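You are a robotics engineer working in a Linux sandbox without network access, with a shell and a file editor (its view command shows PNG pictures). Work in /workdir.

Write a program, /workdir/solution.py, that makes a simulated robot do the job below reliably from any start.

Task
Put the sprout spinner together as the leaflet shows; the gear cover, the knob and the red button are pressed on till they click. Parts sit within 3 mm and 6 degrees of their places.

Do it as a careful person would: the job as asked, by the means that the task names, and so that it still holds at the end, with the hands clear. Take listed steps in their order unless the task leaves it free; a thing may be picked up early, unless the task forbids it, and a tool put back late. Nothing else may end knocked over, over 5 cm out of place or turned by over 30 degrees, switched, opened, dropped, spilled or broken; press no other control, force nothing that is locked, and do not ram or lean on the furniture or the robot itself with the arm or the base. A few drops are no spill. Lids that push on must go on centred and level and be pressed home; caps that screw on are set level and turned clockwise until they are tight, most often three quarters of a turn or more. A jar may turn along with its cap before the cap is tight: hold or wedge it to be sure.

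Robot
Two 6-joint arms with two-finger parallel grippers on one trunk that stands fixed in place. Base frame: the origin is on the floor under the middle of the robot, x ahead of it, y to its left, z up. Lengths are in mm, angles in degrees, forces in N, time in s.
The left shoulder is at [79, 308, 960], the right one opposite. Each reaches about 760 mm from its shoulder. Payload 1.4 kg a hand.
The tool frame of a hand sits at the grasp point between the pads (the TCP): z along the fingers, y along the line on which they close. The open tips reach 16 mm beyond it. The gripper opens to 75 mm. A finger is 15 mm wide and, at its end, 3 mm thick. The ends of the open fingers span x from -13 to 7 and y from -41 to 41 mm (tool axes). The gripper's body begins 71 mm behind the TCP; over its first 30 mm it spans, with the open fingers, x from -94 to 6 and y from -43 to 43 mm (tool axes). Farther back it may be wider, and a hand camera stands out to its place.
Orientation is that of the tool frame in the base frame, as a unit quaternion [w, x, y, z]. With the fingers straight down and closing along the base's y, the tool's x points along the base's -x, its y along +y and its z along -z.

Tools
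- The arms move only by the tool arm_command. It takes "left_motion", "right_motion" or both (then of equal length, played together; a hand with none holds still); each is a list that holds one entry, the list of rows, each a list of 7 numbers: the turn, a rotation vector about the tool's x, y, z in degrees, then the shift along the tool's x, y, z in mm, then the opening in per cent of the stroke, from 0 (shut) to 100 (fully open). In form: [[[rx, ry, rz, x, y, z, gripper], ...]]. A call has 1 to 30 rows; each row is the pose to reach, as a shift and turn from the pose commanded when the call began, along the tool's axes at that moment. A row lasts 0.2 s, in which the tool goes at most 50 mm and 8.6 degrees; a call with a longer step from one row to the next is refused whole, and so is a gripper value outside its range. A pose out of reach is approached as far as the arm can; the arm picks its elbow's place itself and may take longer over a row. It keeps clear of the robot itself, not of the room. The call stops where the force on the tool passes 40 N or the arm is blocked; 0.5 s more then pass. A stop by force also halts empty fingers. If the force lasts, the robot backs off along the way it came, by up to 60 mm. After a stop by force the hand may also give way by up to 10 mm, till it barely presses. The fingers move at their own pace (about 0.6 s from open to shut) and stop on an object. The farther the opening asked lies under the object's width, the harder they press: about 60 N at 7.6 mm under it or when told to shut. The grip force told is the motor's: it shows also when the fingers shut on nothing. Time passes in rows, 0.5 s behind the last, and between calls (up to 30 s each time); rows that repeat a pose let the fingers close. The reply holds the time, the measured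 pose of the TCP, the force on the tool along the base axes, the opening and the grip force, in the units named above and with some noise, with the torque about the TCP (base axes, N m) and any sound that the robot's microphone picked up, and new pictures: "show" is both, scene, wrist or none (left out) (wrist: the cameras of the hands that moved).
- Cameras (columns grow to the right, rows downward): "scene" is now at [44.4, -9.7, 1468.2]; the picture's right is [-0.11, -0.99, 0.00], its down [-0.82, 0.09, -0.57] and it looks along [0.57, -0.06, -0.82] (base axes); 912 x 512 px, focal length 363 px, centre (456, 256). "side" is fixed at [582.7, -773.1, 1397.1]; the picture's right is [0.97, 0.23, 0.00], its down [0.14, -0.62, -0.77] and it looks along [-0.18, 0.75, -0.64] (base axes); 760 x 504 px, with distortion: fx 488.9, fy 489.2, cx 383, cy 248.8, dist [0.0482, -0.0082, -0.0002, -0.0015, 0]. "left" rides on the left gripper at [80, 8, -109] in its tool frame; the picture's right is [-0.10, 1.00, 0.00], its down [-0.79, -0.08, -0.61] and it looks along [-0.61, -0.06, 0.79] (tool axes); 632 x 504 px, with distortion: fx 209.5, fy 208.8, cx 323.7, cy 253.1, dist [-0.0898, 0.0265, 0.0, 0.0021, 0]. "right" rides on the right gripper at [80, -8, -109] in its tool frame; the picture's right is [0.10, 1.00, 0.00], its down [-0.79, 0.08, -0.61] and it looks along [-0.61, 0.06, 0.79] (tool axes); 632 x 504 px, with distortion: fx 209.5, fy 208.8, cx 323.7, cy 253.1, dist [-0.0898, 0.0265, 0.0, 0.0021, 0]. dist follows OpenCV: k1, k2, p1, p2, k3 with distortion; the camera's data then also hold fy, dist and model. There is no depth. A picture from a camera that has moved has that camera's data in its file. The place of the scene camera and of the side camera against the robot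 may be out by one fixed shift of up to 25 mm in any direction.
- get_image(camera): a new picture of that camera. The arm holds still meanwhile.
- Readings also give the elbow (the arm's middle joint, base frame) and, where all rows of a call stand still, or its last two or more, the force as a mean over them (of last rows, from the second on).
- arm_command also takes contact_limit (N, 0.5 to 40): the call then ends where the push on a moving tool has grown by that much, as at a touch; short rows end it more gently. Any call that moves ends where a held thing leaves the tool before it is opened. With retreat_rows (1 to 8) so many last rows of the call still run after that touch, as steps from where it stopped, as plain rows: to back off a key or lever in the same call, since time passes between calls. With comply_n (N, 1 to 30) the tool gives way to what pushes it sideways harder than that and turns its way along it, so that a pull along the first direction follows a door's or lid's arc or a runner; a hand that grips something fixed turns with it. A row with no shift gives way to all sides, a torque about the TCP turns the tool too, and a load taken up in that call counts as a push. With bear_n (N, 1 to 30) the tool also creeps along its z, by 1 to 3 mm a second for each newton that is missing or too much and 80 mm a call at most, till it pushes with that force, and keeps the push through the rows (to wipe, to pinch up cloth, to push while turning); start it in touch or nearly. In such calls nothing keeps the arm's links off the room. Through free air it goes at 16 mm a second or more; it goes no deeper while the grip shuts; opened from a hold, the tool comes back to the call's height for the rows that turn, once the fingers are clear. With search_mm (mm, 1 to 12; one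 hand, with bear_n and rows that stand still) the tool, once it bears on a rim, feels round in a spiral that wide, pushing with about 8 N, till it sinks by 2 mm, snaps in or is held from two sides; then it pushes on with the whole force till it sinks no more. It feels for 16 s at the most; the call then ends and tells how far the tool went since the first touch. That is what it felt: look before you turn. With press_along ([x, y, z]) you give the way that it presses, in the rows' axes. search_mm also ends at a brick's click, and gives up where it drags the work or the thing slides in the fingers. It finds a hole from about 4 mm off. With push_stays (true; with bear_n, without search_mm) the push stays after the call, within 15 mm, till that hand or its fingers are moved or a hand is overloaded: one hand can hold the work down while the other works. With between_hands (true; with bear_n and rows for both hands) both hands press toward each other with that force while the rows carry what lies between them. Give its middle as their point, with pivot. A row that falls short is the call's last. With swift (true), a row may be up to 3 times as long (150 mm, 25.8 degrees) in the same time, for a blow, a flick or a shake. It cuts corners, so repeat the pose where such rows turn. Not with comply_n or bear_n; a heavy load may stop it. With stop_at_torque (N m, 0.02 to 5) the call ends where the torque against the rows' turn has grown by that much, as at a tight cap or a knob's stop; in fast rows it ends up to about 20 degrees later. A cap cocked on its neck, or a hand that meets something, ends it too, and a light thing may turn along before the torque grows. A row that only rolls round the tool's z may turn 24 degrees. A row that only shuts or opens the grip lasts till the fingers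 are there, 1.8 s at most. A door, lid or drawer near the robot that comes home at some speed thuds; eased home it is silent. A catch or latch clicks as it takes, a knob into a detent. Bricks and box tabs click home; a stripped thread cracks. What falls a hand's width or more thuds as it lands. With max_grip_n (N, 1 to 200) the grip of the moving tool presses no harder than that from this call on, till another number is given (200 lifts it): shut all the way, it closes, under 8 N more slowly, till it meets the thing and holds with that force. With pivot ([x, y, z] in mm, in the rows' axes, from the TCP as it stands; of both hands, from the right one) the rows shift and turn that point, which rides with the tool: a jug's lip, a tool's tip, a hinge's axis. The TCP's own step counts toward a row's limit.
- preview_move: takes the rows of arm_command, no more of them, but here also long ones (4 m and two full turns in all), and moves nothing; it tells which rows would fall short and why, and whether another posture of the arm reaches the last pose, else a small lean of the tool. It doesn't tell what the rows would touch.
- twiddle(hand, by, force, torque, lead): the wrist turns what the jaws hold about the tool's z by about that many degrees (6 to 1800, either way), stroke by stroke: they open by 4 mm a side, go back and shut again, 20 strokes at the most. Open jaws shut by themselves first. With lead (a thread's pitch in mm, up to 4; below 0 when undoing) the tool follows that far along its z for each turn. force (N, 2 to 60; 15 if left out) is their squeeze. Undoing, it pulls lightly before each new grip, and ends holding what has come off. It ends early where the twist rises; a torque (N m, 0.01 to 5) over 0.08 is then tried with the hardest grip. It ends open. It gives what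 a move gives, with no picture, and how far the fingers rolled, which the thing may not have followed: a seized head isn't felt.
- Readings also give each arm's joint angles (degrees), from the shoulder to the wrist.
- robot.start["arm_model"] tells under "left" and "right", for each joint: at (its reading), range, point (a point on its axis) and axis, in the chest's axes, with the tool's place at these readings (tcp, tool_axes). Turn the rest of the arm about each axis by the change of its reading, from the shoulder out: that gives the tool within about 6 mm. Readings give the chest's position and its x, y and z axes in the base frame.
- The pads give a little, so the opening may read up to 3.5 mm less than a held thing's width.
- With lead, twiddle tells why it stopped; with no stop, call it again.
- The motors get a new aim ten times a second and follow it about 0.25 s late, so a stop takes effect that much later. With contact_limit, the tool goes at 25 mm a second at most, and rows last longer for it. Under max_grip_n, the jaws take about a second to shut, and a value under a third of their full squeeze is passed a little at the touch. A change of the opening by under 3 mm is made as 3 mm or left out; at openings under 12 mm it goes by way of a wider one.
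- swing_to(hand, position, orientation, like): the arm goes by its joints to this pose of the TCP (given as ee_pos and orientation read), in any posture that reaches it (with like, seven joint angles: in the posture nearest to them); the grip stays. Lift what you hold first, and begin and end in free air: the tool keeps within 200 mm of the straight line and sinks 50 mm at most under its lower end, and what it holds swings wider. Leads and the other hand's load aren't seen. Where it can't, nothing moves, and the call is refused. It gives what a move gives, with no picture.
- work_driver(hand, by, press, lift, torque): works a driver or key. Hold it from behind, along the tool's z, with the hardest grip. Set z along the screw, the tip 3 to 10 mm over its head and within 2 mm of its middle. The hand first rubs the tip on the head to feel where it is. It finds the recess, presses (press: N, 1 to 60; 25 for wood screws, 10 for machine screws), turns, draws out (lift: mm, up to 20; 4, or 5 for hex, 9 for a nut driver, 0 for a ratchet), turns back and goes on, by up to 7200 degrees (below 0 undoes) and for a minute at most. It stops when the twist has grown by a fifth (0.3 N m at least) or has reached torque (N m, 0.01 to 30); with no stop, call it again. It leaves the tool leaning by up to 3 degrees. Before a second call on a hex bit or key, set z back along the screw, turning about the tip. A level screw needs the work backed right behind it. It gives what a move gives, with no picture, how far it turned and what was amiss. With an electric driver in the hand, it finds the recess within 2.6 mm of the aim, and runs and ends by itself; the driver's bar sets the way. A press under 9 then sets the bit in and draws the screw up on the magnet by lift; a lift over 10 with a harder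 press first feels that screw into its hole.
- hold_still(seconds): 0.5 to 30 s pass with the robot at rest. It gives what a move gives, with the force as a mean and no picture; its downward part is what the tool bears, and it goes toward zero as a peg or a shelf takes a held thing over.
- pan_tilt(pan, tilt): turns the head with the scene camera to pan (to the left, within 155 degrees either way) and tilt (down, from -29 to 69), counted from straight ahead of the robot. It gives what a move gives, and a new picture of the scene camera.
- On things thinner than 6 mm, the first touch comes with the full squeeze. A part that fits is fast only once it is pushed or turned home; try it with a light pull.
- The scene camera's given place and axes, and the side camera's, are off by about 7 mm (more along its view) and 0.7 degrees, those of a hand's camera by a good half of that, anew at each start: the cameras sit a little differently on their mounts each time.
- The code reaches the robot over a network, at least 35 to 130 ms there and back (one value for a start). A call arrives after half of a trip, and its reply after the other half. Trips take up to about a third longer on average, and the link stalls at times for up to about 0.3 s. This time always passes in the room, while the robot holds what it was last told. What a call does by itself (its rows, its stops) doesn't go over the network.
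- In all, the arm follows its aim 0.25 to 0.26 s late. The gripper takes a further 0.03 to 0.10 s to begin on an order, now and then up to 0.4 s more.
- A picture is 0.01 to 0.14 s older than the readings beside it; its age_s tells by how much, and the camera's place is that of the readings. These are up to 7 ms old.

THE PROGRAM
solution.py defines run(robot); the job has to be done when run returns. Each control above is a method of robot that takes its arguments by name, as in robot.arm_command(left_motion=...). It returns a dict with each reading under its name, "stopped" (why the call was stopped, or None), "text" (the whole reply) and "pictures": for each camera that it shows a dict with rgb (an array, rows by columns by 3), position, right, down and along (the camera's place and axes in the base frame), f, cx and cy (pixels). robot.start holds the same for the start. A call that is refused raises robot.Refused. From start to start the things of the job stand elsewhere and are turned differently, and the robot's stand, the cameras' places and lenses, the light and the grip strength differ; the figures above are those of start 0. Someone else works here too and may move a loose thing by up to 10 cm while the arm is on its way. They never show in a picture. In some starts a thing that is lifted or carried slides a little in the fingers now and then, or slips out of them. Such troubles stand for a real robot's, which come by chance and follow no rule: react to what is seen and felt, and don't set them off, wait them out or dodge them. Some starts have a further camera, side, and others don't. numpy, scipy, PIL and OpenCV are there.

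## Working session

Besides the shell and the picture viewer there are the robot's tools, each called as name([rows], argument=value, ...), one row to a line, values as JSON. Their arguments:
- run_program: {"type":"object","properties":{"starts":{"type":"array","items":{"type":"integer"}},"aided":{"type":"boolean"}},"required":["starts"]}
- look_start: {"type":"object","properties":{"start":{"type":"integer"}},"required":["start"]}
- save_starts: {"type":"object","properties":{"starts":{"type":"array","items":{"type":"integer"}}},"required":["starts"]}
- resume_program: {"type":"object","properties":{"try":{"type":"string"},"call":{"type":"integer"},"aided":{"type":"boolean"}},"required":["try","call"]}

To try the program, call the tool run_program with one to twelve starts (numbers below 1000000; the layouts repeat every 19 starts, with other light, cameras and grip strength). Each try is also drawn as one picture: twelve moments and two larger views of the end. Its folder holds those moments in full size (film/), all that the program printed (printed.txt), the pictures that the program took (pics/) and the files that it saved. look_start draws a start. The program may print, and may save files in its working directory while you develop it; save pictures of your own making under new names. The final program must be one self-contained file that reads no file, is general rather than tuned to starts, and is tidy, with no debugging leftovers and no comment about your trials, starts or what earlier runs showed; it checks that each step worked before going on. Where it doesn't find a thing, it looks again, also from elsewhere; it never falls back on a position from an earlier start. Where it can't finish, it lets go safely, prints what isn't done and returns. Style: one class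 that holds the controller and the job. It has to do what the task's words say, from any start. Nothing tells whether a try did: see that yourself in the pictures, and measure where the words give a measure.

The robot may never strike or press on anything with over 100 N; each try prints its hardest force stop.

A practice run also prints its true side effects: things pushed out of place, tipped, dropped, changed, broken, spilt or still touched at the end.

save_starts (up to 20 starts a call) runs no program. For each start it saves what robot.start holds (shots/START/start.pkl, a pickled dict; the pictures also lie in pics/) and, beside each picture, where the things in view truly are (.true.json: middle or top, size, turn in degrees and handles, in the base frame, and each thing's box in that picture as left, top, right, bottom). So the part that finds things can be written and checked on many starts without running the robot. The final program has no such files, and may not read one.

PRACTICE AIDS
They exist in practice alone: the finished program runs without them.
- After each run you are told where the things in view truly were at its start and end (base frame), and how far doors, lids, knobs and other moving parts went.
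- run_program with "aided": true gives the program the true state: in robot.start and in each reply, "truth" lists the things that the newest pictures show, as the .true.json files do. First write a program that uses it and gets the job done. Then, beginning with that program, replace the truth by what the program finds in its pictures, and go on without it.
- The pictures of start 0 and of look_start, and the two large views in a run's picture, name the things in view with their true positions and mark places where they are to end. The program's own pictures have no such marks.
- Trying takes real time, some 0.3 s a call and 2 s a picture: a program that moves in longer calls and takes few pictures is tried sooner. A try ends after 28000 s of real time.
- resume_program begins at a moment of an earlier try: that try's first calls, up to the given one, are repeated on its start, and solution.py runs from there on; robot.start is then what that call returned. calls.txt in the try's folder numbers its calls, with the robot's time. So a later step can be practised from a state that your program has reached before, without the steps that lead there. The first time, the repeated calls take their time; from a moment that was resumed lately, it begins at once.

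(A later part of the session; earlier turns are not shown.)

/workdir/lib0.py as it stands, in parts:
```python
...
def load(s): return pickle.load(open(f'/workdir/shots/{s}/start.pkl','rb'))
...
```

```bash
cd /workdir && cat src/h_planning.py src/i_job.py
```

```text
    # ------------------------------------------------------------ planning

    def distances(self, X, without=(), near=None):
        """How far points in the room are from the table, the leaflet behind it and all known things."""
        Y = apply(inv(self.at("board")), X)
        beyond = np.maximum(abs(Y[..., :2]) - BOARD[:2], 0)
        room = np.where(beyond.any(-1), np.hypot(norm(beyond), np.maximum(Y[..., 2], 0)), Y[..., 2])
        room = np.minimum.reduce([room, Y[..., 2] + BOARD[2], 240 + np.maximum(Y[..., 2], 0) / 4 - Y[..., 0], 590 - abs(Y[..., 1])])
        bodies = [(self.parts[name].field, self.at(name)) for name in self.known if name not in without]
        for field, T in bodies + [(self.ring_field, self.at("board"))]:
            middle = apply(T, (field.low + field.high) / 2)
            if near is None or norm((middle - near)[:2]) > 20:
                close = (abs(X - middle) < abs(T[:3, :3]) @ (field.high - field.low) / 2).all(-1)
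                room[close] = np.minimum(room[close], value_at(field, apply(inv(T), X[close])))
        return room

    def room(self, side, poses, opening, without=(), load=True):
        """The least clearance of the hand, and of what it holds, at each tool pose."""
        cloud, held = hand_cloud(opening), self.arms[side].held
        if held and load:
            points = apply(self.at(held, side), self.parts[held].cloud)
            cloud = np.vstack([cloud, np.c_[points, np.zeros(len(points))]])
        least = [np.zeros(0)]
        for first in range(0, len(poses), 100):
            T = poses[first:first + 100]
            X = cloud[:, :3] @ T[:, :3, :3].transpose(0, 2, 1) + T[:, None, :3, 3]
            least.append((self.distances(X, (held, *without)) - cloud[:, 3]).min(1))
        return np.concatenate(least)

    def holds(self, name):
        """The grips on a part in which the hand stays clear of the part itself."""
        part = self.parts[name]
        if not hasattr(part, "sifted"):
            part.sifted, keep = True, np.ones(len(part.holds), bool)
            for k, hold in enumerate(part.holds):
                if k == 0 or hold["opening"] != part.holds[k - 1]["opening"]:
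                    cloud = hand_cloud(hold["opening"])
                keep[k] = (value_at(part.field, apply(hold["tool"], cloud[:, :3])) - cloud[:, 3]).min() > 0.9
            part.holds = part.holds[keep]
        return part.holds

    def reach_cost(self, side, poses):
        """The cost of tool poses by the arm's ease and the tool's slant; inf where it can't go straight down to them."""
        left = np.minimum(*(slack(self.arms[side], self.joints(side, raised(poses, h))) for h in (0, 40)))
        slant = np.arccos(np.clip(-poses[..., 2, 2], -1, 1)) / DEG
        return np.where(left > 1, (np.maximum(14 - left, 0) / 7) ** 2 + ((slant - 15) / 20) ** 2, np.inf)

    def room_cost(self, side, poses, opening, name):
        """The cost of tool poses by how narrow they are; inf where the hand would touch something on its way down."""
        low, high = (self.room(side, raised(poses, h), opening, (name,)) for h in (0, 14))
        return np.where((low > 0.4) & (high > 3), (np.maximum(2 - low, 0) / 1.5) ** 2 + (np.maximum(9 - high, 0) / 4) ** 2, np.inf)

    def plan(self, name, goals, sides=SIDES):
        """The cheapest way to take a part as it lies and set it at one of the goals, (pose in the room, cost)."""
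        holds, T, best = self.holds(name), self.at(name), None
        poses, costs = map(np.array, zip(*goals))
        for side in sides:
            take = holds["cost"] + self.reach_cost(side, T @ holds["tool"])
            for opening in set(holds["opening"]):
                some = np.isfinite(take) & (holds["opening"] == opening)
                take[some] += self.room_cost(side, T @ holds["tool"][some], opening, name)
            fit = np.nonzero(np.isfinite(take))[0]
            ends = poses @ holds["tool"][fit, None]
            total = take[fit, None] + costs + self.reach_cost(side, ends)
            order = np.argsort(total, axis=None)[:min(np.isfinite(total).sum(), 1500)]
            for first in range(0, len(order), 60):
                rows, columns = np.unravel_index(order[first:first + 60], total.shape)
                if best and total[rows[0], columns[0]] > best.cost:
                    break
                for width in set(holds["width"][fit[rows]]):
                    i, j = (index[holds["width"][fit[rows]] == width] for index in (rows, columns))
                    cost = total[i, j] + self.room_cost(side, ends[i, j], width + 8, name)
                    k = cost.argmin()
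                    if cost[k] < (best.cost if best else np.inf):
                        best = Record(cost=cost[k], side=side, hold=holds[fit[i[k]]], goal=poses[j[k]])
        return best

    def seats(self, name):
        """The poses in the room at which a part sits right, each with a cost for differing from the leaflet."""
        place = SEATS[name]
        T = self.at(place.on) @ place.T
        if name == "plate":
            spins = [(spin, 4.0 * (spin % 90 > 0)) for spin in range(0, 360, 15)]
        elif name == "lid":
            spins = [(spin, 3 * (1 - np.cos((heading(T[:, 0]) + spin + 20) * DEG))) for spin in (0, 180)]
        elif name == "small gear":
            T[:2, 3] = self.at("plate")[:2, 3]
            spins = [(heading(self.at("plate", "lid")[:, 0]) + spin, 0.0) for spin in range(0, 360, 90)]
        elif name == "large gear":
            meshing = LARGE_PITCH * (np.arange(22) - heading(self.at("small gear", "lid")[:, 0]) / SMALL_PITCH)
            spins = [(spin, (wrap(spin, 90) / 4) ** 2) for spin in meshing]
        elif name == "crank":
            square = heading(self.at("large gear", "lid")[:, 0])
            spins = [(spin, abs(wrap(square + spin - 180)) / 4) for spin in range(0, 360, 90)]
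        else:
            spins = [(spin, 0.0) for spin in range(0, 360, 360 if self.parts[name].symmetry else 15)]
        return [(T @ pose(rz(spin)), cost) for spin, cost in spins]

    def free_spots(self, name, border, margin, without=()):
        """Places on the board, in the room's frame, with a margin around a part however it is turned."""
        x, y = np.meshgrid(np.arange(border - BOARD[0], BOARD[0] - border, 12), np.arange(border - BOARD[1], BOARD[1] - border, 12))
        spots, part = apply(self.at("board"), np.c_[x.ravel(), y.ravel(), 0 * x.ravel()]), self.parts[name]
        radius = 68 if name == "bowl" else norm(part.cloud[:, :2] - part.centre[:2]).max()
        room = norm(spots - apply(self.at("board"), RING.at)) - 14
        for other in self.known - {name, *without}:
            cloud = apply(self.at(other), self.parts[other].cloud[::3])
            room = np.minimum(room, norm(spots[:, None, :2] - cloud[:, :2]).min(1))
        return spots[room > radius + margin]

    def arm_distances(self, spots):
        return np.array([norm(spots[..., :2] - arm.links[0][:2, 3]) for arm in self.arms.values()])

    def plan_detour(self, name, goals, avoid=None):
        """A place and turn on the board for a part, from which one of the goals can be reached."""
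        part, holds, T = self.parts[name], self.holds(name), self.at(name)
        spots = self.free_spots(name, 40 if part.radius < 60 else 66, 18)
        if avoid is not None:
            spots = spots[norm((spots - avoid)[:, :2]) > 125 + part.radius]
        reach, here = self.arm_distances(spots), norm((spots - T[:3, 3])[:, :2])
        chosen = {ease.argmin() for r in (*reach, reach.max(0)) for far in (340, 420) for ease in (abs(r - far) + 0.3 * here,)}
        mids = np.array([pose(rz(spin), spots[k]) @ shift(*-part.centre[:2]) for k in chosen for spin in range(0, 360, 15)])
        onward = np.full(len(mids), np.inf if goals else 0.0)
        for side in SIDES if goals else ():
            poses, costs = map(np.array, zip(*goals[:1 if not part.symmetry else None]))
            ends = poses @ holds["tool"][:, None]
            total = holds["cost"][:, None] + costs + self.reach_cost(side, ends)
            i, j = np.unravel_index(np.argsort(total, axis=None)[:min(np.isfinite(total).sum(), 240)], total.shape)
            cost = total[i, j] + self.room_cost(side, ends[i, j], holds["width"].max() + 8, name)
            if len(cost):
                onward = np.minimum(onward, (cost + self.reach_cost(side, mids[:, None] @ holds["tool"][i])).min(1))
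        far = norm(mids[:, :2, 3] - T[:2, 3]) / 300
        options = [(mid, cost) for mid, cost in zip(mids, onward + far) if np.isfinite(cost)]
        return self.plan(name, options) if options else None

    # ------------------------------------------------------------ finding the parts

    def get_ready(self):
        """Calibrates cameras and arms on the board, and notes where everything lies."""
        self.add("board", None, shift(520, 0, 750), doubt(90, 50, 0.01, 7))
        for side in SIDES:
            self.park(side, show="wrist")
            self.calibrate_mount(side)
            self.grip(side, 45, show="wrist")
            self.calibrate_mount(side)
            self.arms[side].opening = 75
        for pan, tilt in ((0, 56), (0, 66), (20, 50), (-20, 50)):
            self.read(self.robot.pan_tilt(pan=pan, tilt=tilt))
            self.add("scene camera", None, make_view(self.reply["pictures"]["scene"]).told, doubt(16, 16, 0.8, 0.8))
            scene = self.shoot("scene")
            if self.find_board(scene):
                break
        else:
            raise Mishap("the board is not in sight")
        places = {}
        for name in sorted(self.parts, key=lambda name: -self.parts[name].spot[0]):
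            place = self.spot(scene, name)
            if place is not None:
                places[name] = place
                self.add(name, "board", shift(*place) @ shift(*-self.parts[name].centre[:2]), doubt(6, 6, 5, 5))
                self.known.add(name)
        for side, sign in SIDES.items():
            views, board = [], self.at("board")
            for x, y, z, yaw, pitch in ((-170, 330, 200, -5, 10), (-120, 260, 140, 20, 14), (-110, 110, 150, -30, 12)):
                self.travel(side, aimed(apply(board, (x, sign * y, z)), sign * yaw, pitch), show="wrist")
                views.append(self.shoot(side))
                self.find_board(views[-1])
            for name, place in places.items():
                if (place[1] > 0) == (sign > 0) and self.parts[name].radius > 30:
                    self.identify(views, name, place)
            self.park(side)

    def side_for(self, point):
        return list(self.arms)[self.arm_distances(point).argmin()]

    def clear_other(self, side):
        self.park(next(other for other in SIDES if other != side))

    def view_from(self, side, *where, but=()):
        self.clear_other(side)
        self.arms[side].opening = 75
        self.travel(side, self.viewpoint(side, *where), show="wrist")
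        return self.look(side, but)

    def examine(self, name, place):
        """Looks at a place on the table from two sides; True where the part is found there."""
        part = self.parts[name]
        point = apply(self.at("board"), place + part.centre[2] * UP)
        side = self.side_for(point)
        views = [self.view_from(side, point, part.radius, swing * SIDES[side], 42, 135, but=(name,)) for swing in (30, -30)]
        if not self.identify(views, name, place):
            return False
        if name in SQUARES:
            self.read_square(side, name)
        return True

    def read_square(self, side, name):
        """Looks closely from two sides at how a part's square is turned."""
        height, slant = SQUARES[name]
        views = []
        for swing in (-22, 22):
            views.append(self.view_from(side, apply(self.at(name), height * UP), 12, swing * SIDES[side], slant, but=(name,)))
            self.track(views[-1], name)
        self.belief = self.P.copy(), dict(self.nodes)
        self.square_views = views
        self.turn_square(views, name)

    def find(self, name):
        """Finds a loose part where it was last seen, or else anywhere on the table."""
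        if name in self.known:
            if self.examine(name, apply(self.at(name, "board"), self.parts[name].centre) * (1, 1, 0)):
                return
            self.known.discard(name)
        tried = []
        for _ in range(4):
            for side in SIDES:
                self.park(side)
            place = self.spot(self.shoot("scene"), name, tried)
            if place is None:
                break
            if self.examine(name, place):
                return
            tried.append(place)
        raise Mishap(f"the {name} is not to be seen")

    # ------------------------------------------------------------ handling a part

    def see_load(self, side, view):
        name = self.arms[side].held
        if not self.track(view, name, doubt(2.5, 2.5, 5, 4)):
            raise Mishap(f"the {name} is not in the hand as it should be")

    def take(self, name, plan):
        side, hold, arm = plan.side, plan.hold, self.arms[plan.side]
        self.clear_other(side)
        arm.opening = hold["opening"]
        self.travel(side, raised(self.at(name) @ hold["tool"], 26), show="wrist")
        if not self.track(self.look(side, but=(name,)), name, doubt(4, 0.3, 1, 4)):
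            raise Mishap(f"the {name} is no longer where it was")
        self.settle(side, raised(self.at(name) @ hold["tool"], 15), PAD, 0.8)
        if not self.track(self.shoot(side), name):
            raise Mishap(f"the {name} is no longer where it was")
        goal = self.at(name) @ hold["tool"]
        if self.miss(side, raised(goal, 15), PAD) > 1.5:
            self.settle(side, raised(goal, 15), PAD, 0.8)
        if self.descend(side, self.at(side)[2, 3] - goal[2, 3], 3) > 3:
            raise Mishap(f"the fingers met something on their way to the {name}")
        self.attach(name, side)
        before = self.at(side)
        self.grip(side, 0, show="wrist")
        arm.held = name
        if not -4.5 < arm.width - hold["width"] < 3:
            self.let_go(side, "board")
            raise Mishap(f"the fingers did not close on the {name}")
        self.loosen(name, np.diag([0.4, 2, 0.3, 1.5 * DEG, 1 * DEG, 2 * DEG]) ** 2)
        axes = twice(hold["tool"])
        self.assume(side, name, hold["tool"], axes @ np.diag([1e3, 0.4, 1e3, 3 * DEG, 1e3, 1e3]) ** 2 @ axes.T)
        self.see_load(side, self.shoot(side))
        self.glide(side, 22 * UP, 5, show="wrist")
        self.loosen(name, doubt(0.15, 0.15, 0.7, 0.7))
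        self.see_load(side, self.shoot(side))

    def tool_for(self, side, T, height):
        """The tool pose at which the held part is this high over T."""
        return raised(T, height) @ self.at(side, self.arms[side].held)

    def let_go(self, side, parent):
        arm = self.arms[side]
        name, arm.held = arm.held, None
        self.attach(name, parent)
        self.grip(side, min(max(arm.width + 9, 14), 75))
        self.glide(side, 30 * UP, 6)

    def set_down(self, side, goal):
        """Puts the held part on the board."""
        name = self.arms[side].held
        self.travel(side, self.tool_for(side, goal, 14), show="wrist")
        self.see_load(side, self.look(side))
        self.settle(side, self.tool_for(side, goal, 7), PAD, 2.0)
        self.descend(side, self.at(name)[2, 3] - goal[2, 3] + 0.5, 2.5)
        self.let_go(side, "board")
        self.loosen(name, doubt(1.5, 1.5, 3, 3))
        self.rest(name)

    def see_stack(self, view):
        """Tracks what is already put together; the number of its parts that show."""
        return sum(bool(self.track(view, name)) for name in ["bowl", *self.placed][-5:][::-1] if name not in ("basket", "plate")
                   or "lid" not in self.placed)

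    def sink(self, side):
        """Lowers the held part as long as it follows, and leaves it lightly pressed."""
        for _ in range(9):
            if self.overdrive(side) > 7:
                break
            self.glide(side, -np.clip(9 - self.overdrive(side), 3, 5) * UP, 1.5)

    def insert(self, side, planned):
        """Lines the held part up over its seat and lowers it there."""
        arm = self.arms[side]
        name, place = arm.held, SEATS[arm.held]

        def seat_now():
            return max((T for T, _ in self.seats(name)), key=lambda T: T[:3, 0] @ planned[:3, 0])

        def look_both():
            view = self.look(side, but=("bowl",))
            self.see_stack(view)
            self.see_load(side, view)

        def is_in():
            self.loosen("bowl", doubt(0.5, 0.01, 0.01, 0.4))
            self.loosen(name, doubt(0.2, 0.2, 1, 1))
            look_both()
            return self.height(name) < 2 + 2.5 * place.click and angle(self.at(name)[:3, 2], UP) < 3 + 60 / self.parts[name].radius

        self.travel(side, self.tool_for(side, seat_now(), place.entry + 16), show="wrist")
        look_both()
        for attempt in range(3):
            for _ in range(3):
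                point = self.at(name, side)[:3, 3]
                self.settle(side, self.tool_for(side, seat_now(), place.entry + 4), point, 0.35)
                look_both()
                if self.miss(side, self.tool_for(side, seat_now(), 0), point) < 0.6:
                    break
            self.glide(side, -(self.height(name) - max(place.entry - 4, 0)) * UP, 1.5)
            self.sink(side)
            if place.twist and self.height(name) > 1:
                self.twist(side, place.twist * (1 + min(attempt, 1)))
                self.sink(side)
            if is_in():
                break
            self.push(side, 6)
            self.sink(side)
            if is_in():
                break
            if attempt:
                self.glide(side, (self.overdrive(side) - 2) * UP, 2)
                self.feel(side, 2 + 2 * attempt)
                if is_in():
                    break
            self.glide(side, (place.entry + 10 + self.overdrive(side) - self.height(name)) * UP, 3)
            if arm.unsure:
                self.regain(side)
            look_both()
        else:
            raise Mishap(f"the {name} does not go onto its seat")
        for force in (10, 16, 22, 28) if place.click else ():
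            if "click" in self.push(side, force)[0]:
                break
        self.glide(side, max(self.overdrive(side) - 3, 0.1) * UP, 2)
        self.let_go(side, place.on)
        self.add(name, place.on, inv(self.at(place.on)) @ seat_now(), doubt(0.3, 0.3, 0.3, 2))

    def height(self, name):
        """How high a part is over its seat."""
        return (self.at(name, SEATS[name].on) - SEATS[name].T)[2, 3]

    def check_seated(self, side, name):
        point = apply(self.at(name), self.parts[name].centre)
        view = self.view_from(side, point, max(self.parts[name].radius, 35), 0, 45, but=("bowl",))
        self.see_stack(view)
        fit = self.track(view, name, doubt(3, 3, 4, 4))
        T = self.at(name, SEATS[name].on)
        if name in ("plate", "large gear"):
            self.read_square(side, name)
        return bool(fit) and norm(T[:3, 3] - SEATS[name].T[:3, 3]) < 2.5 and angle(T[:3, 2], UP) < 4

    # ------------------------------------------------------------ the steps

    def recover(self):
        for side, arm in self.arms.items():
            if arm.held:
                name, arm.held = arm.held, None
                self.attach(name, "board")
                self.grip(side, min(arm.width + 12, 75))
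                self.glide(side, 40 * UP, 6)

    def move(self, name, plan):
        if plan is None:
            raise Mishap(f"no way to take the {name}")
        self.take(name, plan)
        self.set_down(plan.side, plan.goal)

    def bring_bowl(self):
        """Stands the bowl where both arms can work on it from above."""
        for _ in range(8):
            try:
                self.find("bowl")
                if self.arm_distances(self.at("bowl")[:3, 3]).max() < 532:
                    return
                light = [name for name in self.known if self.parts[name].radius < 60]
                spots = self.free_spots("bowl", 58, 8, without=light)
                blocked = {name: np.array([norm((apply(self.at(name), self.parts[name].cloud) - spot)[:, :2]).min() < 100
                                           for spot in spots]) for name in light}
                reach = self.arm_distances(spots).max(0)
                edge = apply(inv(self.at("board")), spots)[:, 0] < 65 - BOARD[0]
                best = (np.maximum(reach - 490, 0) ** 2 / 400 + 1.5 * edge + 2 * sum(blocked.values())).argmin()
                for name in light:
                    if blocked[name][best]:
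                        self.find(name)
                        self.move(name, self.plan_detour(name, [], avoid=spots[best]))
                goals = [(pose(rz(spin), spots[best]), abs(wrap(spin, 90)) / 30) for spin in range(0, 360, 15)]
                self.move("bowl", self.plan("bowl", goals) or self.plan_detour("bowl", goals))
            except Mishap as mishap:
                print(mishap)
                self.recover()

    def fit(self, name):
        for _ in range(6):
            try:
                self.find(name)
                goals = self.seats(name)
                plan = self.plan(name, goals)
                if plan is None or plan.cost > 9:
                    detour = self.plan_detour(name, goals)
                    if plan is None or detour and detour.cost + 4 < plan.cost:
                        self.move(name, detour)
                        continue
                self.take(name, plan)
                self.insert(plan.side, plan.goal)
                if self.check_seated(plan.side, name):
                    self.placed.append(name)
                    return True
                print(f"the {name} does not sit right")
                return False
            except Mishap as mishap:
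                print(mishap)
                if any(arm.held for arm in self.arms.values()):
                    return False
                self.recover()
        return False

    def run(self):
        self.get_ready()
        self.bring_bowl()
        for name in SEATS:
            if not self.fit(name):
                print(f"not done: the {name}")
                break
        self.recover()
        for side in SIDES:
            self.park(side)


def run(robot):
    Assembler(robot).run()
```

```bash
cd /workdir && cat dev.py ed.py smoke.sh lg.sh solution.py core.py viz.py pv.py; ls runs | tail -20; df -h /workdir | tail -1
```

```text
"dev wrapper: logs replies and belief; not part of the final program"
import os,sys,time,pickle,copy,traceback,json
os.environ['OMP_NUM_THREADS']=os.environ['OPENBLAS_NUM_THREADS']='1'
import core; from core import *
NAMES={'bowl':'spinner bowl','basket':'spinner basket','plate':'drive plate','lid':'spinner lid','small gear':'small gear','large gear':'large gear','gear cover':'gear cover','crank':'spinner crank','knob':'crank knob','button':'brake button','board':'spinner board'}
D6=np.r_[1,1,1,[1/DEG]*3]
def ps(T): return '(%.1f %.1f %.1f y%.1f t%.1f)'%(*T[:3,3],heading(T[:3,0]),angle(T[:3,2],UP))
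class Tap:
    def __init__(s,r,log): s.r=r; s.start=vars(r).get('first',r.start); s.n=vars(r).get('n0',0); s.f=open('calls.pkl','wb'); s.Refused=r.Refused; s.log=log; s.keep('start',{'n0':s.n},s.start)
    def keep(s,k,kw,o):
        o=dict(o); o['pictures']={c:{**p,'rgb':cv2.imencode('.png',p['rgb'],[cv2.IMWRITE_PNG_COMPRESSION,1])[1]} for c,p in (o.get('pictures') or {}).items()}
        pickle.dump((k,kw,o),s.f); s.f.flush()
    def __getattr__(s,k):
        def f(**kw):
            o=getattr(s.r,k)(**kw); s.n+=1; s.keep(k,kw,o)
            extra=[l for l in o['text'].split('\n') if l and not l.startswith(('t:','left_','right_','chest','head pan','left joints','right joints','stops so far','taken'))]
            if extra or o['stopped']: s.log('   !!',o['stopped'],extra)
            return o
        return f
def records(folder):
    f=open(folder+'/calls.pkl','rb')
    while True:
        try: k,kw,o=pickle.load(f)
        except EOFError: return
        for p in o['pictures'].values(): p['rgb']=cv2.imdecode(p['rgb'],1)
        yield k,kw,o
class End(BaseException): pass
class Replay:
    Refused=RuntimeError
    def __init__(s,folder): s.it=records(folder); s.start=next(s.it)[2]; s.n=0
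    def __getattr__(s,k):
        def f(**kw):
            r=next(s.it,None); s.n+=1
            if r is None or r[0]!=k: raise End('%d %s'%(s.n,k))
            return r[2]
        return f
class Dev(Assembler):
    hold={'tool':np.eye(4)}
    def __init__(s,robot,out='log.txt',tap=True):
        s.out=open(out,'w'); s.robot=robot=Tap(robot,s.log) if tap else robot; s.t0=time.process_time(); s.depth=0; s.snaps=open('snaps.pkl','wb') if tap else None
        super().__init__(robot); core.print=s.say
    def log(s,*a): print('%3d'%s.robot.n,*a,file=s.out,flush=True)
    def say(s,*a): s.log('>>>',*a); print(s.robot.n,*a)
    def state(s):
        return copy.deepcopy(dict(P=s.P.astype(np.float32).astype(float),nodes=s.nodes,known=s.known,placed=s.placed,white=s.white,arms=s.arms))
    def dump(s,tag,**k):
        if s.snaps: pickle.dump(dict(tag=tag,n=s.robot.n,state={**s.state(),'P':s.P},**k),s.snaps); s.snaps.flush()
    def shoot(s,c):
        v=super().shoot(c); v.n=s.robot.n; s.dump('view',camera=c,frame=v.frame); return v
    def track(s,v,name,slip=None):
        before=s.at(name,v.frame); s._fits=[]; f=super().track(v,name,slip)
        if not s.depth:
            s.log('     track',v.side,name,'OK' if f else 'NO',' | '.join('-' if not g else 'q%.2f c%.2f s%.0f d%s'%(g.quality,g.cover,g.surprise,np.round(gap(g.T,before)*D6,1)) for g in s._fits))
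        return f
    def match(s,*a):
        f=super().match(*a)
        if hasattr(s,'_fits'): s._fits.append(f and copy.copy(f))
        return f
    def calibrate_mount(s,side):
        f=super().calibrate_mount(side); s.log('mount',side,round(f.quality,2),s.nodes[side+' camera'].value[:3,3])
    def find_board(s,v):
        r=super().find_board(v); s.log('board',v.side,r,ps(s.at('board')),s.joint_errors(v.side)/DEG if v.side in SIDES else ''); return r
    def spot(s,v,name,tried=()):
        p=super().spot(v,name,tried); s.log('spot',name,None if p is None else apply(s.at('board'),p).round()); return p
    def turn_right(s,views,name):
        super().turn_right(views,name); o=np.argsort(-s.spin_scores)[:4]; s.log('   spin',name,np.array(s.parts[name].keys[-1][1])[o] if s.parts[name].keys else '',s.spin_scores[o].round(3)) if s.parts[name].keys else 0
    def identify(s,views,name,place):
        s.dump('identify',name=name,place=place,views=[(v.n,v.side,v.frame) for v in views]); s.hull_found=[]; s.spin_scores=np.zeros(1)
        s.depth+=1; t=time.process_time(); r=super().identify(views,name,place); s.depth-=1
        s.log('IDENT',name,r,ps(s.at(name)) if r else '','trials',['%.2f/%.2f t%.0f'%(m,q,angle(T[:3,2],UP)) for m,q,T in s.trials],'%.1fs'%(time.process_time()-t)); return r
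    def plan(s,name,goals,*a):
        t=time.process_time(); s.dump('plan',name=name); p=super().plan(name,goals,*a)
        if p:
            H=s.at(name)@p.hold['tool']; E=p.goal@p.hold['tool']
            s.log('PLAN',name,p.side,'cost %.1f'%p.cost,'pitch %.0f/%.0f yaw %.0f/%.0f'%(angle(H[:3,2],-UP),angle(E[:3,2],-UP),heading(H[:3,1])-90,heading(E[:3,1])-90),'w',p.hold['width'],'to',ps(p.goal),'%.1fs'%(time.process_time()-t))
        else: s.log('PLAN',name,None)
        return p
    def settle(s,side,goal,point,tol):
        n=s.robot.n; super().settle(side,goal,point,tol); s.log('   settle',s.robot.n-n,'miss %.2f'%s.miss(side,goal,point),'dz %.1f'%(s.at(side)-goal)[2,3],'lag',s.arms[side].lag/DEG)
    def rel(s,side):
        name=s.arms[side].held
        if name in SEATS and SEATS[name].on in s.known:
            T,J=s.relative(name,SEATS[name].on); return '%s sd %s'%(ps(inv(SEATS[name].T)@T),(np.sqrt(np.diag(J@s.P@J.T))*D6).round(1))
        return ''
    def glide(s,side,way,pace,**k):
        z=s.at(side)[2,3]; super().glide(side,way,pace,**k); s.log('   glide %.1f went %.1f'%(way[2],s.at(side)[2,3]-z),'over %.1f'%s.overdrive(side),'F',s.arms[side].force,s.rel(side).split(' sd')[0] if norm(s.at(side)[:2,3]-s.at('bowl')[:2,3])<90 else '')
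    def twist(s,side,d):
        super().twist(side,d); s.log('   twist',d,'over %.1f'%s.overdrive(side),s.rel(side).split(' sd')[0])
    def descend(s,side,d,p):
        r=super().descend(side,d,p); s.log('   descend left %.1f'%r); return r
    def grip(s,side,o,**k):
        super().grip(side,o,**k); s.log('   grip',o,'w',s.arms[side].width,'f',s.reply[side+'_gripper_force'])
    def see_load(s,side,v):
        s.log('   rel',s.rel(side)) if 0 else 0
        try: super().see_load(side,v)
        finally: s.log('   load',s.arms[side].held,gap(s.at(s.arms[side].held,side),inv(s.hold['tool']))*D6,'w',s.arms[side].width,s.rel(side) if norm(s.at(side)[:2,3]-s.at('bowl')[:2,3])<90 else '')
    def take(s,name,plan): s.log('TAKE',name); s.hold=plan.hold; s.dump('take',name=name,plan=plan); super().take(name,plan)
    def insert(s,side,T): s.log('INSERT',s.arms[side].held); s.dump('insert',side=side,T=T); super().insert(side,T)
    def push(s,side,f):
        r=super().push(side,f); s.log('   push',f,r[1],'click' in r[0],s.rel(side)); return r
    def feel(s,side,w):
        t=s.reply['t']; super().feel(side,w); s.log('   feel',w,s.rel(side),s.reply[side+'_mean force'],'%.0fs'%(s.reply['t']-t))
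    def regain(s,side):
        b=s.arms[side].aim-s.arms[side].q; super().regain(side); s.log('   regain',b/DEG,(s.arms[side].aim-s.arms[side].q)/DEG)
    def turn_square(s,views,name):
        s.dump('square',name=name,views=[(v.n,v.side,v.frame) for v in views]); super().turn_square(views,name); o=np.argsort(-s.spin_scores)[:4]; s.log('   square',name,np.array(s.parts[name].keys[-1][1])[o],s.spin_scores[o].round(3),ps(s.at(name)))
    def check_seated(s,side,name):
        r=super().check_seated(side,name); s.log('SEATED',name,r,ps(inv(SEATS[name].T)@s.at(name,SEATS[name].on)),'bowl',ps(s.at('bowl'))); return r
    def fit(s,name): s.log('FIT',name); s.dump('fit',name=name); return super().fit(name)
    def finish(s):
        import resource
        s.log('END',{k:ps(s.at(k)) for k in s.known},'cpu %.0f rss %.0f'%(time.process_time()-s.t0,resource.getrusage(0).ru_maxrss/1e3)); print('placed',len(s.placed),'calls',s.robot.n)
def go(robot,f=None):
    A=Dev(robot)
    try: f(A) if f else A.run()
    except Exception: A.say(traceback.format_exc()[-700:])
    A.finish()
def snaps(folder):
    f=open(folder+'/snaps.pkl','rb')
    while True:
        try: yield pickle.load(f)
        except EOFError: return
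class Again:
    def __init__(s,r,first,n): s.r=r; s.first=first; s.n0=n
    def __getattr__(s,k): return getattr(s.r,k)
def resume(robot,cases):
    "cases: {(folder,n): f(A,snap)}; picks the one whose reply is robot.start"
    for (folder,n),f in cases.items():
        folder='/workdir/runs/'+folder; it=records(folder); _,kw,first=next(it); o=None
        for k,(_,_,r) in enumerate(it,kw.get('n0',0)+1):
            if 'left_ee_pos' in r: o=r
            if k==n: last=r; break
        if 'left_ee_pos' in robot.start and norm(np.subtract(o['left_ee_pos']+o['right_ee_pos'],robot.start['left_ee_pos']+robot.start['right_ee_pos']))<6 or 'left_ee_pos' not in robot.start: break
    else: raise SystemExit('no case')
    A=Dev(Again(robot,first,n)); S=list(snaps(folder)); sn=([x for x in S if x['n']==n] or [x for x in S if x['n']==n+1][:1])[-1]
    for k,v in sn['state'].items(): setattr(A,k,v)
    A.reply={**o,**robot.start}; A.read(A.reply); A.views=[]
    try: f(A,sn)
    except Exception: A.say(traceback.format_exc()[-700:])
    A.finish()
import re,textwrap
def sub(f,a,b,n=1):
    s=open('src/'+f).read(); assert s.count(a)>=1,(f,a); assert n!=1 or s.count(a)==1,(f,'many',a); open('src/'+f,'w').write(s.replace(a,b))
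def put(f,new,after=None):
    "replace def by name (or add after def `after`)"
    s=open('src/'+f).read(); new=new.strip('\n')+'\n'; m=re.match(r'( *)def (\w+)\(',new); ind,name=m.groups()
    def span(name):
        m=re.search(r'^%sdef %s\(.*\n(?:(?:%s .*)?\n)*'%(ind,name,ind),s,re.M); assert m,(f,name)
        return m.start(),m.start()+len(m.group().rstrip('\n'))+1
    if after: a,b=span(after); s=s[:b]+('\n' if ind else '\n\n')+new+s[b:]
    else: a,b=span(name); s=s[:a]+new+s[b:]
    open('src/'+f,'w').write(s)
def drop(f,name,ind='    '):
    s=open('src/'+f).read(); m=re.search(r'^%sdef %s\(.*\n(?:(?:%s .*)?\n)*'%(ind,name,ind),s,re.M); assert m,(f,name)
    open('src/'+f,'w').write(s[:m.start()]+s[m.end():])
mkdir -p /tmp/smoke; cd /tmp/smoke; python - <<'E2'
import sys,runpy; sys.path.insert(0,'/workdir'); import dev
try: runpy.run_path('/workdir/solution.py')['run'](dev.Replay('/workdir/runs/010_start2'))
except dev.End as e: print('ended',e)
E2
tail -3 log.txt | cut -c1-150
# lg.sh RUN START from to [pattern to drop]
awk -v a=$3 -v b=$4 '$1>=a && $1<=b' runs/$1_start$2/log.txt | grep -v -E "${5:-track|spin}" | sed 's/  */ /g; s/ lag .*//' | cut -c1-${W:-150}
import sys,os; sys.path.insert(0,'/workdir')
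import dev
from dev import *
def closeups(A):
    A.get_ready()
    for name in ('large gear','crank','knob','button','gear cover'):
        try:
            A.find(name); p=A.parts[name]; pt=apply(A.at(name),p.centre); side=A.side_for(pt)
            for swing,slant in ((0,15),(-50,62),(50,66),(0,45)):
                A.track(A.view_from(side,pt,p.radius*.8,swing,slant,but=(name,)),name)
        except Mishap as m: A.say(m)
def run(robot):
    dev.go(robot,closeups if os.getcwd().split('start')[-1] in ('19','21','27') else None)
import glob
_src=''.join(open(_f).read() for _f in sorted(glob.glob('/workdir/src/*.py')))
import linecache; linecache.cache['all.py']=(len(_src),None,_src.splitlines(True),'all.py')
exec(compile(_src,'all.py','exec'))
np.set_printoptions(suppress=True,linewidth=200,precision=2)
from dev import *
from lib0 import save,grid,gam
def overlay(view,items,z=2,crop=None,g=.7):
    "items: (P in cam frame, colour)"
    im=gam(np.clip(view.image,0,255),g); o=np.zeros(2)
    if crop is not None:
        x0,y0,x1,y1=[int(c) for c in crop]; im=cv2.getRectSubPix(im,(x1-x0,y1-y0),((x0+x1-1)/2,(y0+y1-1)/2)); o=np.array([x0,y0])
    im=cv2.resize(im,None,fx=z,fy=z,interpolation=cv2.INTER_CUBIC)
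    for X,c in items:
        X=X[X[:,2]>10]
        for u in (project(view,X)-o+.5)*z-.5:
            if 0<=u[0]<im.shape[1]-1 and 0<=u[1]<im.shape[0]-1: cv2.circle(im,(int(u[0]*16),int(u[1]*16)),10,c,-1,cv2.LINE_AA,4)
    return im
def edges_of(A,view,name,T=None):
    T=A.at(name,view.frame) if T is None else T
    shape=A.board if name=='board' else A.parts[name].shape
    e=expected_edges(view,shape,T,A.around(view,name),A.at(view.frame)[2,:3]); return apply(T,e.P)
def show(A,view,names=None,z=1.5,crop=None):
    names=names or ['board',*A.known]
    return overlay(view,[(edges_of(A,view,n),(255,0,255) if n=='board' else (0,255,255)) for n in names],z,crop)
def near(A,view,name,n=320,T=None,m=1.25):
    T=A.at(name,view.frame) if T is None else T; p=A.parts[name]; c=apply(T,p.centre); u=project(view,c); r=int(max(m*p.radius*view.focal[0]/c[2],14))
    im=overlay(view,[(edges_of(A,view,name,T),(255,0,255))],n/(2*r),(int(u[0])-r,int(u[1])-r,int(u[0])+r,int(u[1])+r))
    return cv2.resize(im,(n,n))[::-1,::-1].copy() if view.hand else cv2.resize(im,(n,n))
def text(im,s,y=14): 
    im=np.ascontiguousarray(im); cv2.putText(im,str(s),(3,y),0,.45,(0,0,0),3); cv2.putText(im,str(s),(3,y),0,.45,(255,255,0),1); return im
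_P=make_parts(); core.make_parts=lambda:_P
def masks(v):
    im=np.zeros(v.image.shape,np.uint8)
    for k,c in dict(white=(255,255,255),grey=(90,90,200),wood=(140,90,40),green=(0,200,0),yellow=(255,230,0),red=(255,0,0)).items(): im[v.tints[k]]=c
    return im
def scene_of(folder):
    R=list(records(folder)); A=Assembler(Record(start=R[0][2])); A.read(R[5][2]);  A.add("scene camera", None, make_view(A.reply["pictures"]["scene"]).told, doubt(16, 16, 0.8, 0.8))
    A.add('board',None,shift(520,0,750),doubt(90,50,.01,7)); v=A.shoot('scene'); A.find_board(v); return A,v
def snaps(folder):
    f=open(folder+'/snaps.pkl','rb')
    while True:
        try: yield pickle.load(f)
        except EOFError: return
class Run:
    "a recorded try: restore the assembler at a snapshot"
    def __init__(s,folder): s.R=list(records(folder)); s.R=[s.R[0]]*s.R[0][1].get('n0',0)+s.R; s.S=list(snaps(folder)); s.A=Assembler(Record(start=s.R[0][2])); s.s=int(folder.split('start')[1].strip('/'))%19
    def restore(s,snap):
        for k,v in copy.deepcopy(snap['state']).items(): setattr(s.A,k,v)
        return s.A
    def view(s,n,cam):
        sn=[x for x in s.S if x['tag']=='view' and x['n']==n and x['camera']==cam][-1]; A=s.restore(sn)
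        A.reply={'pictures':dict(s.R[n][2]['pictures'])}; A.views=[]; keep=dict(A.nodes),A.P.copy(); v=A.shoot(cam); A.nodes,A.P=keep; v.frame=sn['frame']; v.n=n; return v
    def idents(s,name=None):
        for sn in s.S:
            if sn['tag']=='identify' and name in(None,sn['name']):
                vs=[s.view(n,c) for n,c,f in sn['views']]; s.restore(sn); yield sn,vs
"pv.py RUN START name n1 n2 ... : views with overlay around a part (belief just after the call)"
from viz import *
def after(r,n):
    c=[x for x in r.S if x['n']>n]; return c[0] if c else r.S[-1]
def pics(folder,name,ns,size=320,m=1.6,raw=False,names=None):
    r=Run(folder); ims=[]
    for n in ns:
        for sn in [x for x in r.S if x['tag']=='view' and x['n']==n]:
            v=r.view(n,sn['camera']); A=r.A
            for k in ['board']+([name] if name in A.known else []): A.track(v,k)
            T=A.at(name,v.frame); p=A.parts[name]; c=apply(T,p.centre); u=project(v,c); R=int(np.clip(m*p.radius*v.focal[0]/c[2],14,250))
            items=[] if raw else [(edges_of(A,v,k),(255,0,255) if k==name else (0,255,255)) for k in [name]+[k for k in (names or []) if k in A.known]]
            im=cv2.resize(overlay(v,items,size/(2*R),(int(u[0])-R,int(u[1])-R,int(u[0])+R,int(u[1])+R)),(size,size))
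            ims.append(text(im[::-1,::-1] if v.hand else im,'%d %s'%(n,v.side)))
    return ims
if __name__=='__main__':
    a=sys.argv; o=dict(x.split('=') for x in a[4:] if '=' in x)
    ims=pics(f'runs/{a[1]}_start{a[2]}',a[3].replace('_',' '),[int(x) for x in a[4:] if '=' not in x],int(o.get('size',320)),float(o.get('m',1.6)),'raw' in o,o.get('with','').replace('_',' ').split(','))
    save('v/a.png',grid(ims,min(len(ims),int(o.get('c',4)))))
012_start7
013_start1
013_start10
013_start14
013_start4
013_start5
013_start7
014_start1
014_start10
014_start4
014_start5
014_start7
015_start10
015_start14
015_start19
015_start21
015_start27
015_start4
015_start5
015_start7
/dev/vda        252G  4.3G   77G   6% /
```

View /workdir/start0/pics/000_scene.png

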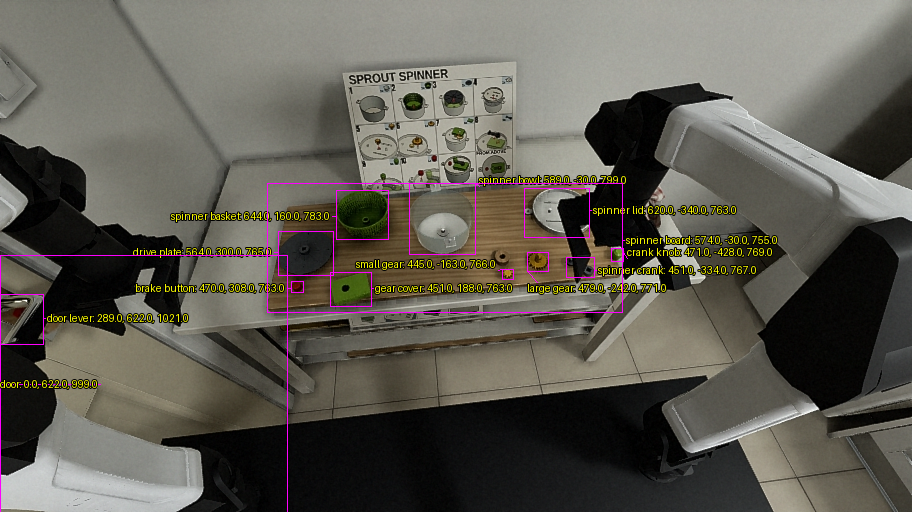

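```bash
cd /workdir && grep -n -E "FIT|SEATED|>>>" runs/015_start5/log.txt | cut -c1-140; W=170 bash lg.sh 015 5 215 300 "spin|track"
```

```text
115: 46 FIT basket
180: 82 SEATED basket True (-0.0 -0.3 0.0 y-15.0 t0.1) bowl (420.8 -17.8 758.1 y-89.4 t0.2)
181: 82 FIT plate
275:121 SEATED plate True (0.3 0.8 0.2 y89.6 t0.2) bowl (421.0 -18.6 758.9 y-89.3 t0.1)
276:121 FIT lid
347:155 SEATED lid True (0.1 -0.3 0.0 y0.1 t0.1) bowl (420.9 -17.5 760.3 y-89.6 t0.1)
348:155 FIT small gear
415:182 SEATED small gear True (0.6 1.0 -0.2 y179.2 t0.1) bowl (420.8 -17.5 759.5 y-89.4 t0.1)
416:182 FIT large gear
496:209 SEATED large gear True (-0.4 -0.1 -0.3 y-129.7 t0.1) bowl (421.3 -18.5 759.3 y-89.6 t0.1)
497:209 FIT gear cover
565:249 SEATED gear cover True (0.7 -2.0 -0.2 y2.8 t1.7) bowl (421.4 -17.7 758.8 y-89.5 t0.1)
566:249 FIT crank
769:360 >>> the crank does not go onto its seat
770:360 >>> not done: the crank
215 settle 2 miss 0.43 dz 0.0
217 glide -15.6 went -15.7 over -0.1 F [-0.2 0.1 0.6] 
217 descend left -0.9
218 grip 0 w 56.7 f 58.0
218 load gear cover [-1.47 0.08 -1.02 -0.27 -0.64 0.51] w 56.7 
219 glide 22.0 went 16.3 over -7.2 F [ 0.2 -0.4 -1.6] 
219 load gear cover [-1.69 0.1 -0.97 -0.05 -0.95 0.24] w 56.7 
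219 INSERT gear cover
220 load gear cover [-1.78 0.03 -0.94 -0.06 -0.89 0.17] w 56.7 (0.4 -1.4 28.8 y0.1 t0.8) sd [0.5 0.3 0.5 0.5 0.4 0.4]
226 settle 6 miss 0.36 dz 0.7
227 load gear cover [-1.91 -0.02 -0.82 0.01 -0.89 0.19] w 56.7 (-0.1 -0.1 21.3 y0.0 t0.2) sd [0.4 0.2 0.4 0.4 0.3 0.3]
228 glide -8.3 went -7.7 over 0.6 F [ 1.6 -0.6 0.5] (0.2 -0.1 13.6 y0.0 t0.1)
229 glide -5.0 went -4.7 over 0.9 F [ 0.8 -1.6 1.1] (0.5 -0.2 8.9 y0.1 t0.2)
230 glide -5.0 went -3.2 over 2.6 F [ 2.8 -2. 2.6] (1.2 -0.0 5.7 y0.1 t0.3)
231 glide -5.0 went -0.4 over 7.2 F [ 1.9 -0.3 2.7] (1.4 0.4 5.3 y0.2 t0.7)
232 load gear cover [-2.09 0.12 -0.75 -0.15 -0.66 0.01] w 56.7 (2.1 0.3 5.2 y0.3 t0.7) sd [0.4 0.3 0.4 0.6 0.5 0.5]
233 !! None ['heard: snap']
234 push 6 [-0.1 2. 5.3] False (1.9 -0.9 -2.3 y0.2 t0.1) sd [0.5 0.3 0.5 0.6 0.5 0.5]
235 glide -5.0 went -0.3 over 4.3 F [ 1.1 -0.6 0.8] (2.4 -1.0 -2.7 y0.2 t0.1)
236 glide -4.7 went -0.2 over 8.8 F [-0.5 0. 2.5] (2.4 -0.4 -2.9 y0.2 t0.3)
237 load gear cover [-2.21 0.16 -0.73 0.04 -0.69 0.16] w 56.7 (3.2 -0.2 -2.9 y0.2 t0.4) sd [0.5 0.3 0.4 0.6 0.5 0.6]
239 push 10 [ 1.7 -1.2 12.2] False (3.7 -0.8 -2.9 y0.3 t0.5) sd [0.5 0.3 0.4 0.6 0.5 0.6]
241 push 16 [-3.4 2.9 16.3] False (3.7 -0.4 -2.9 y0.2 t0.7) sd [0.5 0.4 0.5 0.6 0.5 0.6]
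243 push 22 [-1. 1.3 22. ] False (4.0 -0.4 -3.3 y0.4 t0.6) sd [0.5 0.4 0.6 0.6 0.5 0.6]
245 push 28 [ 1.3 -1.9 27.7] False (4.0 -0.4 -3.0 y0.4 t0.6) sd [0.5 0.4 0.7 0.6 0.5 0.6]
246 glide 5.5 went 0.5 over 3.5 F [ 1.2 -0.1 1.7] (4.2 0.0 -2.5 y0.4 t0.5)
247 grip 65.7 w 65.7 f 0.0
248 glide 30.0 went 25.7 over -2.0 F [ 0. 1.2 -0.2] 
249 SEATED gear cover True (0.7 -2.0 -0.2 y2.8 t1.7) bowl (421.4 -17.7 758.8 y-89.5 t0.1)
249 FIT crank
252 IDENT crank True (405.0 -347.0 758.1 y-152.6 t0.1) trials ['0.91/0.73 t0', '0.91/0.73 t0', '0.31/0.57 t175', '0.26/0.45 t54'] 0.3s
252 PLAN crank right cost 12.6 pitch 10/10 yaw 72/-84 w 24.0 to (421.1 -48.7 858.5 y50.8 t0.2) 0.1s
252 PLAN crank right cost 10.2 pitch 10/10 yaw 12/30 w 24.0 to (410.9 -333.7 758.1 y-135.0 t0.0) 0.1s
252 TAKE crank
255 settle 2 miss 0.32 dz 0.8
257 glide -16.8 went -17.7 over -0.8 F [0.4 0.1 1. ] 
257 descend left -1.7
258 grip 0 w 22.6 f 58.0
258 load crank [ 3.72 0.16 -2.36 1.08 -1.17 -8.03] w 22.6 
259 glide 22.0 went 16.4 over -6.9 F [-0.3 0.2 -0.7] 
259 load crank [ 3.84 0.2 -2.49 1.05 -1.43 -8.03] w 22.6 
259 INSERT crank
261 load crank [ 3.96 0.12 -2.75 1.08 -1.27 -8.23] w 22.6 (2.3 4.8 23.0 y-86.1 t0.6) sd [0.4 0.4 0.9 0.7 0.6 0.5]
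267 settle 6 miss 2.99 dz -0.3
268 load crank [ 4.02 0.1 -2.74 1. -1.1 -8.34] w 22.6 (2.4 2.2 14.2 y-86.0 t1.0) sd [0.4 0.4 0.8 0.6 0.6 0.5]
274 settle 6 miss 3.26 dz -1.3
275 load crank [ 4.08 0.08 -2.78 0.95 -1. -8.43] w 22.6 (3.5 1.8 13.0 y-85.9 t1.0) sd [0.4 0.3 0.7 0.5 0.5 0.4]
281 settle 6 miss 3.13 dz 0.2
282 load crank [ 4.09 0.08 -2.77 0.91 -0.96 -8.49] w 22.6 (3.0 1.6 14.5 y-86.1 t0.7) sd [0.3 0.3 0.7 0.5 0.5 0.4]
283 glide -8.1 went -5.4 over 2.7 F [0.1 0.2 2.9] (3.0 0.7 9.1 y-85.9 t0.9)
284 glide -5.0 went -0.5 over 7.2 F [ 0.7 -0.7 4.3] (3.0 -0.7 8.7 y-86.1 t1.3)
285 twist 14 over 7.5 (4.1 -2.0 9.1 y-83.4 t2.0)
286 load crank [ 4.09 0.07 -2.78 0.8 -0.78 -8.8 ] w 22.6 (2.9 -1.3 9.1 y-83.3 t2.2) sd [0.4 0.4 0.7 0.8 0.8 0.7]
288 push 6 [-1.7 -0.9 7.3] False (2.6 -1.1 8.9 y-83.8 t2.4) sd [0.4 0.4 0.7 0.8 0.8 0.7]
289 load crank [ 4.13 0.11 -2.71 0.85 -0.56 -8.94] w 22.6 (2.5 -1.2 8.9 y-83.7 t2.6) sd [0.4 0.4 0.6 0.8 0.8 0.7]
290 glide 18.7 went 6.8 over -4.7 F [-1.6 -0.6 -0.8] (3.5 3.3 15.6 y-83.6 t1.1)
291 load crank [ 4.14 0.1 -2.76 0.78 -0.49 -9.04] w 22.6 (3.5 3.2 15.4 y-83.5 t1.2) sd [0.3 0.3 0.6 0.7 0.7 0.5]
297 settle 6 miss 3.43 dz -0.1
298 load crank [ 4.18 0.12 -2.74 0.77 -0.39 -9.1 ] w 22.6 (3.5 2.2 14.2 y-85.2 t0.8) sd [0.3 0.3 0.6 0.6 0.6 0.5]
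```

```bash
cd /workdir && cat lib0.py | head -40; python - <<'E'
import json,glob
f=sorted(glob.glob('shots/0/pics/*scene*.true.json'))[0]
d=json.load(open(f))
for t in (d if isinstance(d,list) else d.get('things',d)): print(t if isinstance(t,dict) else (t,d[t]))
E
```

```text
import pickle, json, numpy as np, cv2
def load(s): return pickle.load(open(f'/workdir/shots/{s}/start.pkl','rb'))
def truth(s):
    T={}
    import glob
    for f in glob.glob(f'/workdir/shots/{s}/pics/*.true.json'):
        for t in json.load(open(f))['things']: T[t['name']]=t
    return T
def save(n,rgb): cv2.imwrite(n,np.ascontiguousarray(rgb[...,::-1]))
def camK(p):
    return np.array([[p['f'],0,p['cx']],[0,p.get('fy',p['f']),p['cy']],[0,0,1.]]), np.array(p.get('dist',np.zeros(5)),float)
def camR(p): return np.array([p['right'],p['down'],p['along']],float)
def proj(p,X):
    K,D=camK(p); Xc=(np.array(X,float).reshape(-1,3)-p['position'])@camR(p).T
    return cv2.projectPoints(Xc,np.zeros(3),np.zeros(3),K,D)[0].reshape(-1,2)
def ortho(p,c,ex,ey,w,h,s):
    u,v=np.meshgrid((np.arange(w)-w/2)*s,(np.arange(h)-h/2)*s)
    X=np.array(c)+u[...,None]*np.array(ex)+v[...,None]*np.array(ey)
    m=proj(p,X).reshape(h,w,2).astype(np.float32)
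    return cv2.remap(p['rgb'],m[...,0],m[...,1],cv2.INTER_CUBIC)
def virt(p,c,half,n=400):
    "undistorted view looking at c, upright"
    z=np.array(c,float)-p['position']; z/=np.linalg.norm(z); x=-np.array(p['right']); x=x-z*(x@z); x/=np.linalg.norm(x); y=np.cross(z,x)
    return ortho(p,c,x,y,n,n,2*half/n)
def grid(ims,n):
    ims=list(ims)
    while len(ims)%n: ims.append(ims[0]*0)
    return np.vstack([np.hstack(ims[i:i+n]) for i in range(0,len(ims),n)])
def gam(im,g=.7): return (255*(im/255.)**g).astype(np.uint8)
BC={0:(574,-30),1:(524,-30),2:(474,-30),3:(524,20),4:(574,-30),5:(521,-46),6:(524,-30),7:(524,20),8:(574,20),9:(524,-80),10:(574,20),11:(574,20),12:(524,-80),13:(574,20),14:(471,64),15:(474,20),16:(474,-30),17:(574,20),18:(476,49)}
{'name': 'spinner bowl', 'centre': [589.0, -30.0, 799.0], 'size': [194.0, 150.0, 87.0], 'yaw': 6.0, 'tilt': 0, 'foot_top_z': [756.0, 843.0], 'box': [409, 183, 475, 254]}
{'name': 'spinner basket', 'centre': [644.0, 160.0, 783.0], 'size': [124.0, 126.0, 54.0], 'yaw': -90.0, 'tilt': 0, 'foot_top_z': [756.0, 810.0], 'box': [336, 190, 388, 239]}
{'name': 'drive plate', 'centre': [564.0, 300.0, 765.0], 'size': [126.0, 126.0, 19.0], 'yaw': -90.0, 'tilt': 0, 'foot_top_z': [756.0, 775.0], 'box': [278, 231, 333, 275]}
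{'name': 'spinner lid', 'centre': [620.0, -340.0, 763.0], 'size': [192.0, 150.0, 15.0], 'yaw': 81.0, 'tilt': 0, 'foot_top_z': [756.0, 771.0], 'box': [524, 188, 589, 237]}
{'name': 'small gear', 'centre': [445.0, -163.0, 766.0], 'size': [24.0, 23.0, 21.0], 'yaw': 157.0, 'tilt': 0, 'foot_top_z': [756.0, 777.0], 'box': [502, 269, 513, 279]}
{'name': 'large gear', 'centre': [479.0, -242.0, 771.0], 'size': [47.0, 48.0, 30.0], 'yaw': -70.0, 'tilt': 0, 'foot_top_z': [756.0, 786.0], 'box': [527, 252, 548, 271]}
{'name': 'spinner crank', 'centre': [451.0, -334.0, 767.0], 'size': [66.0, 24.0, 23.0], 'yaw': 52.0, 'tilt': 0, 'foot_top_z': [756.0, 779.0], 'box': [566, 257, 594, 277]}
{'name': 'gear cover', 'centre': [451.0, 188.0, 763.0], 'size': [80.0, 58.0, 15.0], 'yaw': 103.0, 'tilt': 0, 'foot_top_z': [756.0, 771.0], 'box': [330, 272, 371, 306]}
{'name': 'crank knob', 'centre': [471.0, -428.0, 769.0], 'size': [23.0, 23.0, 26.0], 'yaw': -27.0, 'tilt': 0, 'foot_top_z': [756.0, 782.0], 'box': [611, 248, 623, 261]}
{'name': 'brake button', 'centre': [470.0, 308.0, 763.0], 'size': [20.0, 20.0, 15.0], 'yaw': -70.0, 'tilt': 0, 'foot_top_z': [756.0, 771.0], 'box': [291, 281, 303, 292]}
{'name': 'door lever', 'centre': [289.0, 622.0, 1021.0], 'handles': [[258.0, 544.0, 1022.0]], 'moves': 'turns', 'axis': [0.0, -1.0, 0.0], 'pivot': [328.0, 602.0, 1020.0], 'now': -0.0, 'shut_open': [0.0, 40.0], 'box': [0, 294, 43, 344]}
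{'name': 'door', 'centre': [0.0, 622.0, 999.0], 'handles': [[272.0, 542.0, 978.0]], 'moves': 'turns', 'axis': [0.0, 0.0, -1.0], 'pivot': [-392.0, 598.0, 1000.0], 'now': 0.0, 'shut_open': [0.0, 100.0], 'box': [0, 255, 287, 512]}
{'name': 'spinner board', 'centre': [574.0, -30.0, 755.0], 'size': [800.0, 300.0, 31.0], 'yaw': -90.0, 'tilt': 0, 'foot_top_z': [740.0, 771.0], 'box': [267, 183, 622, 312]}
```

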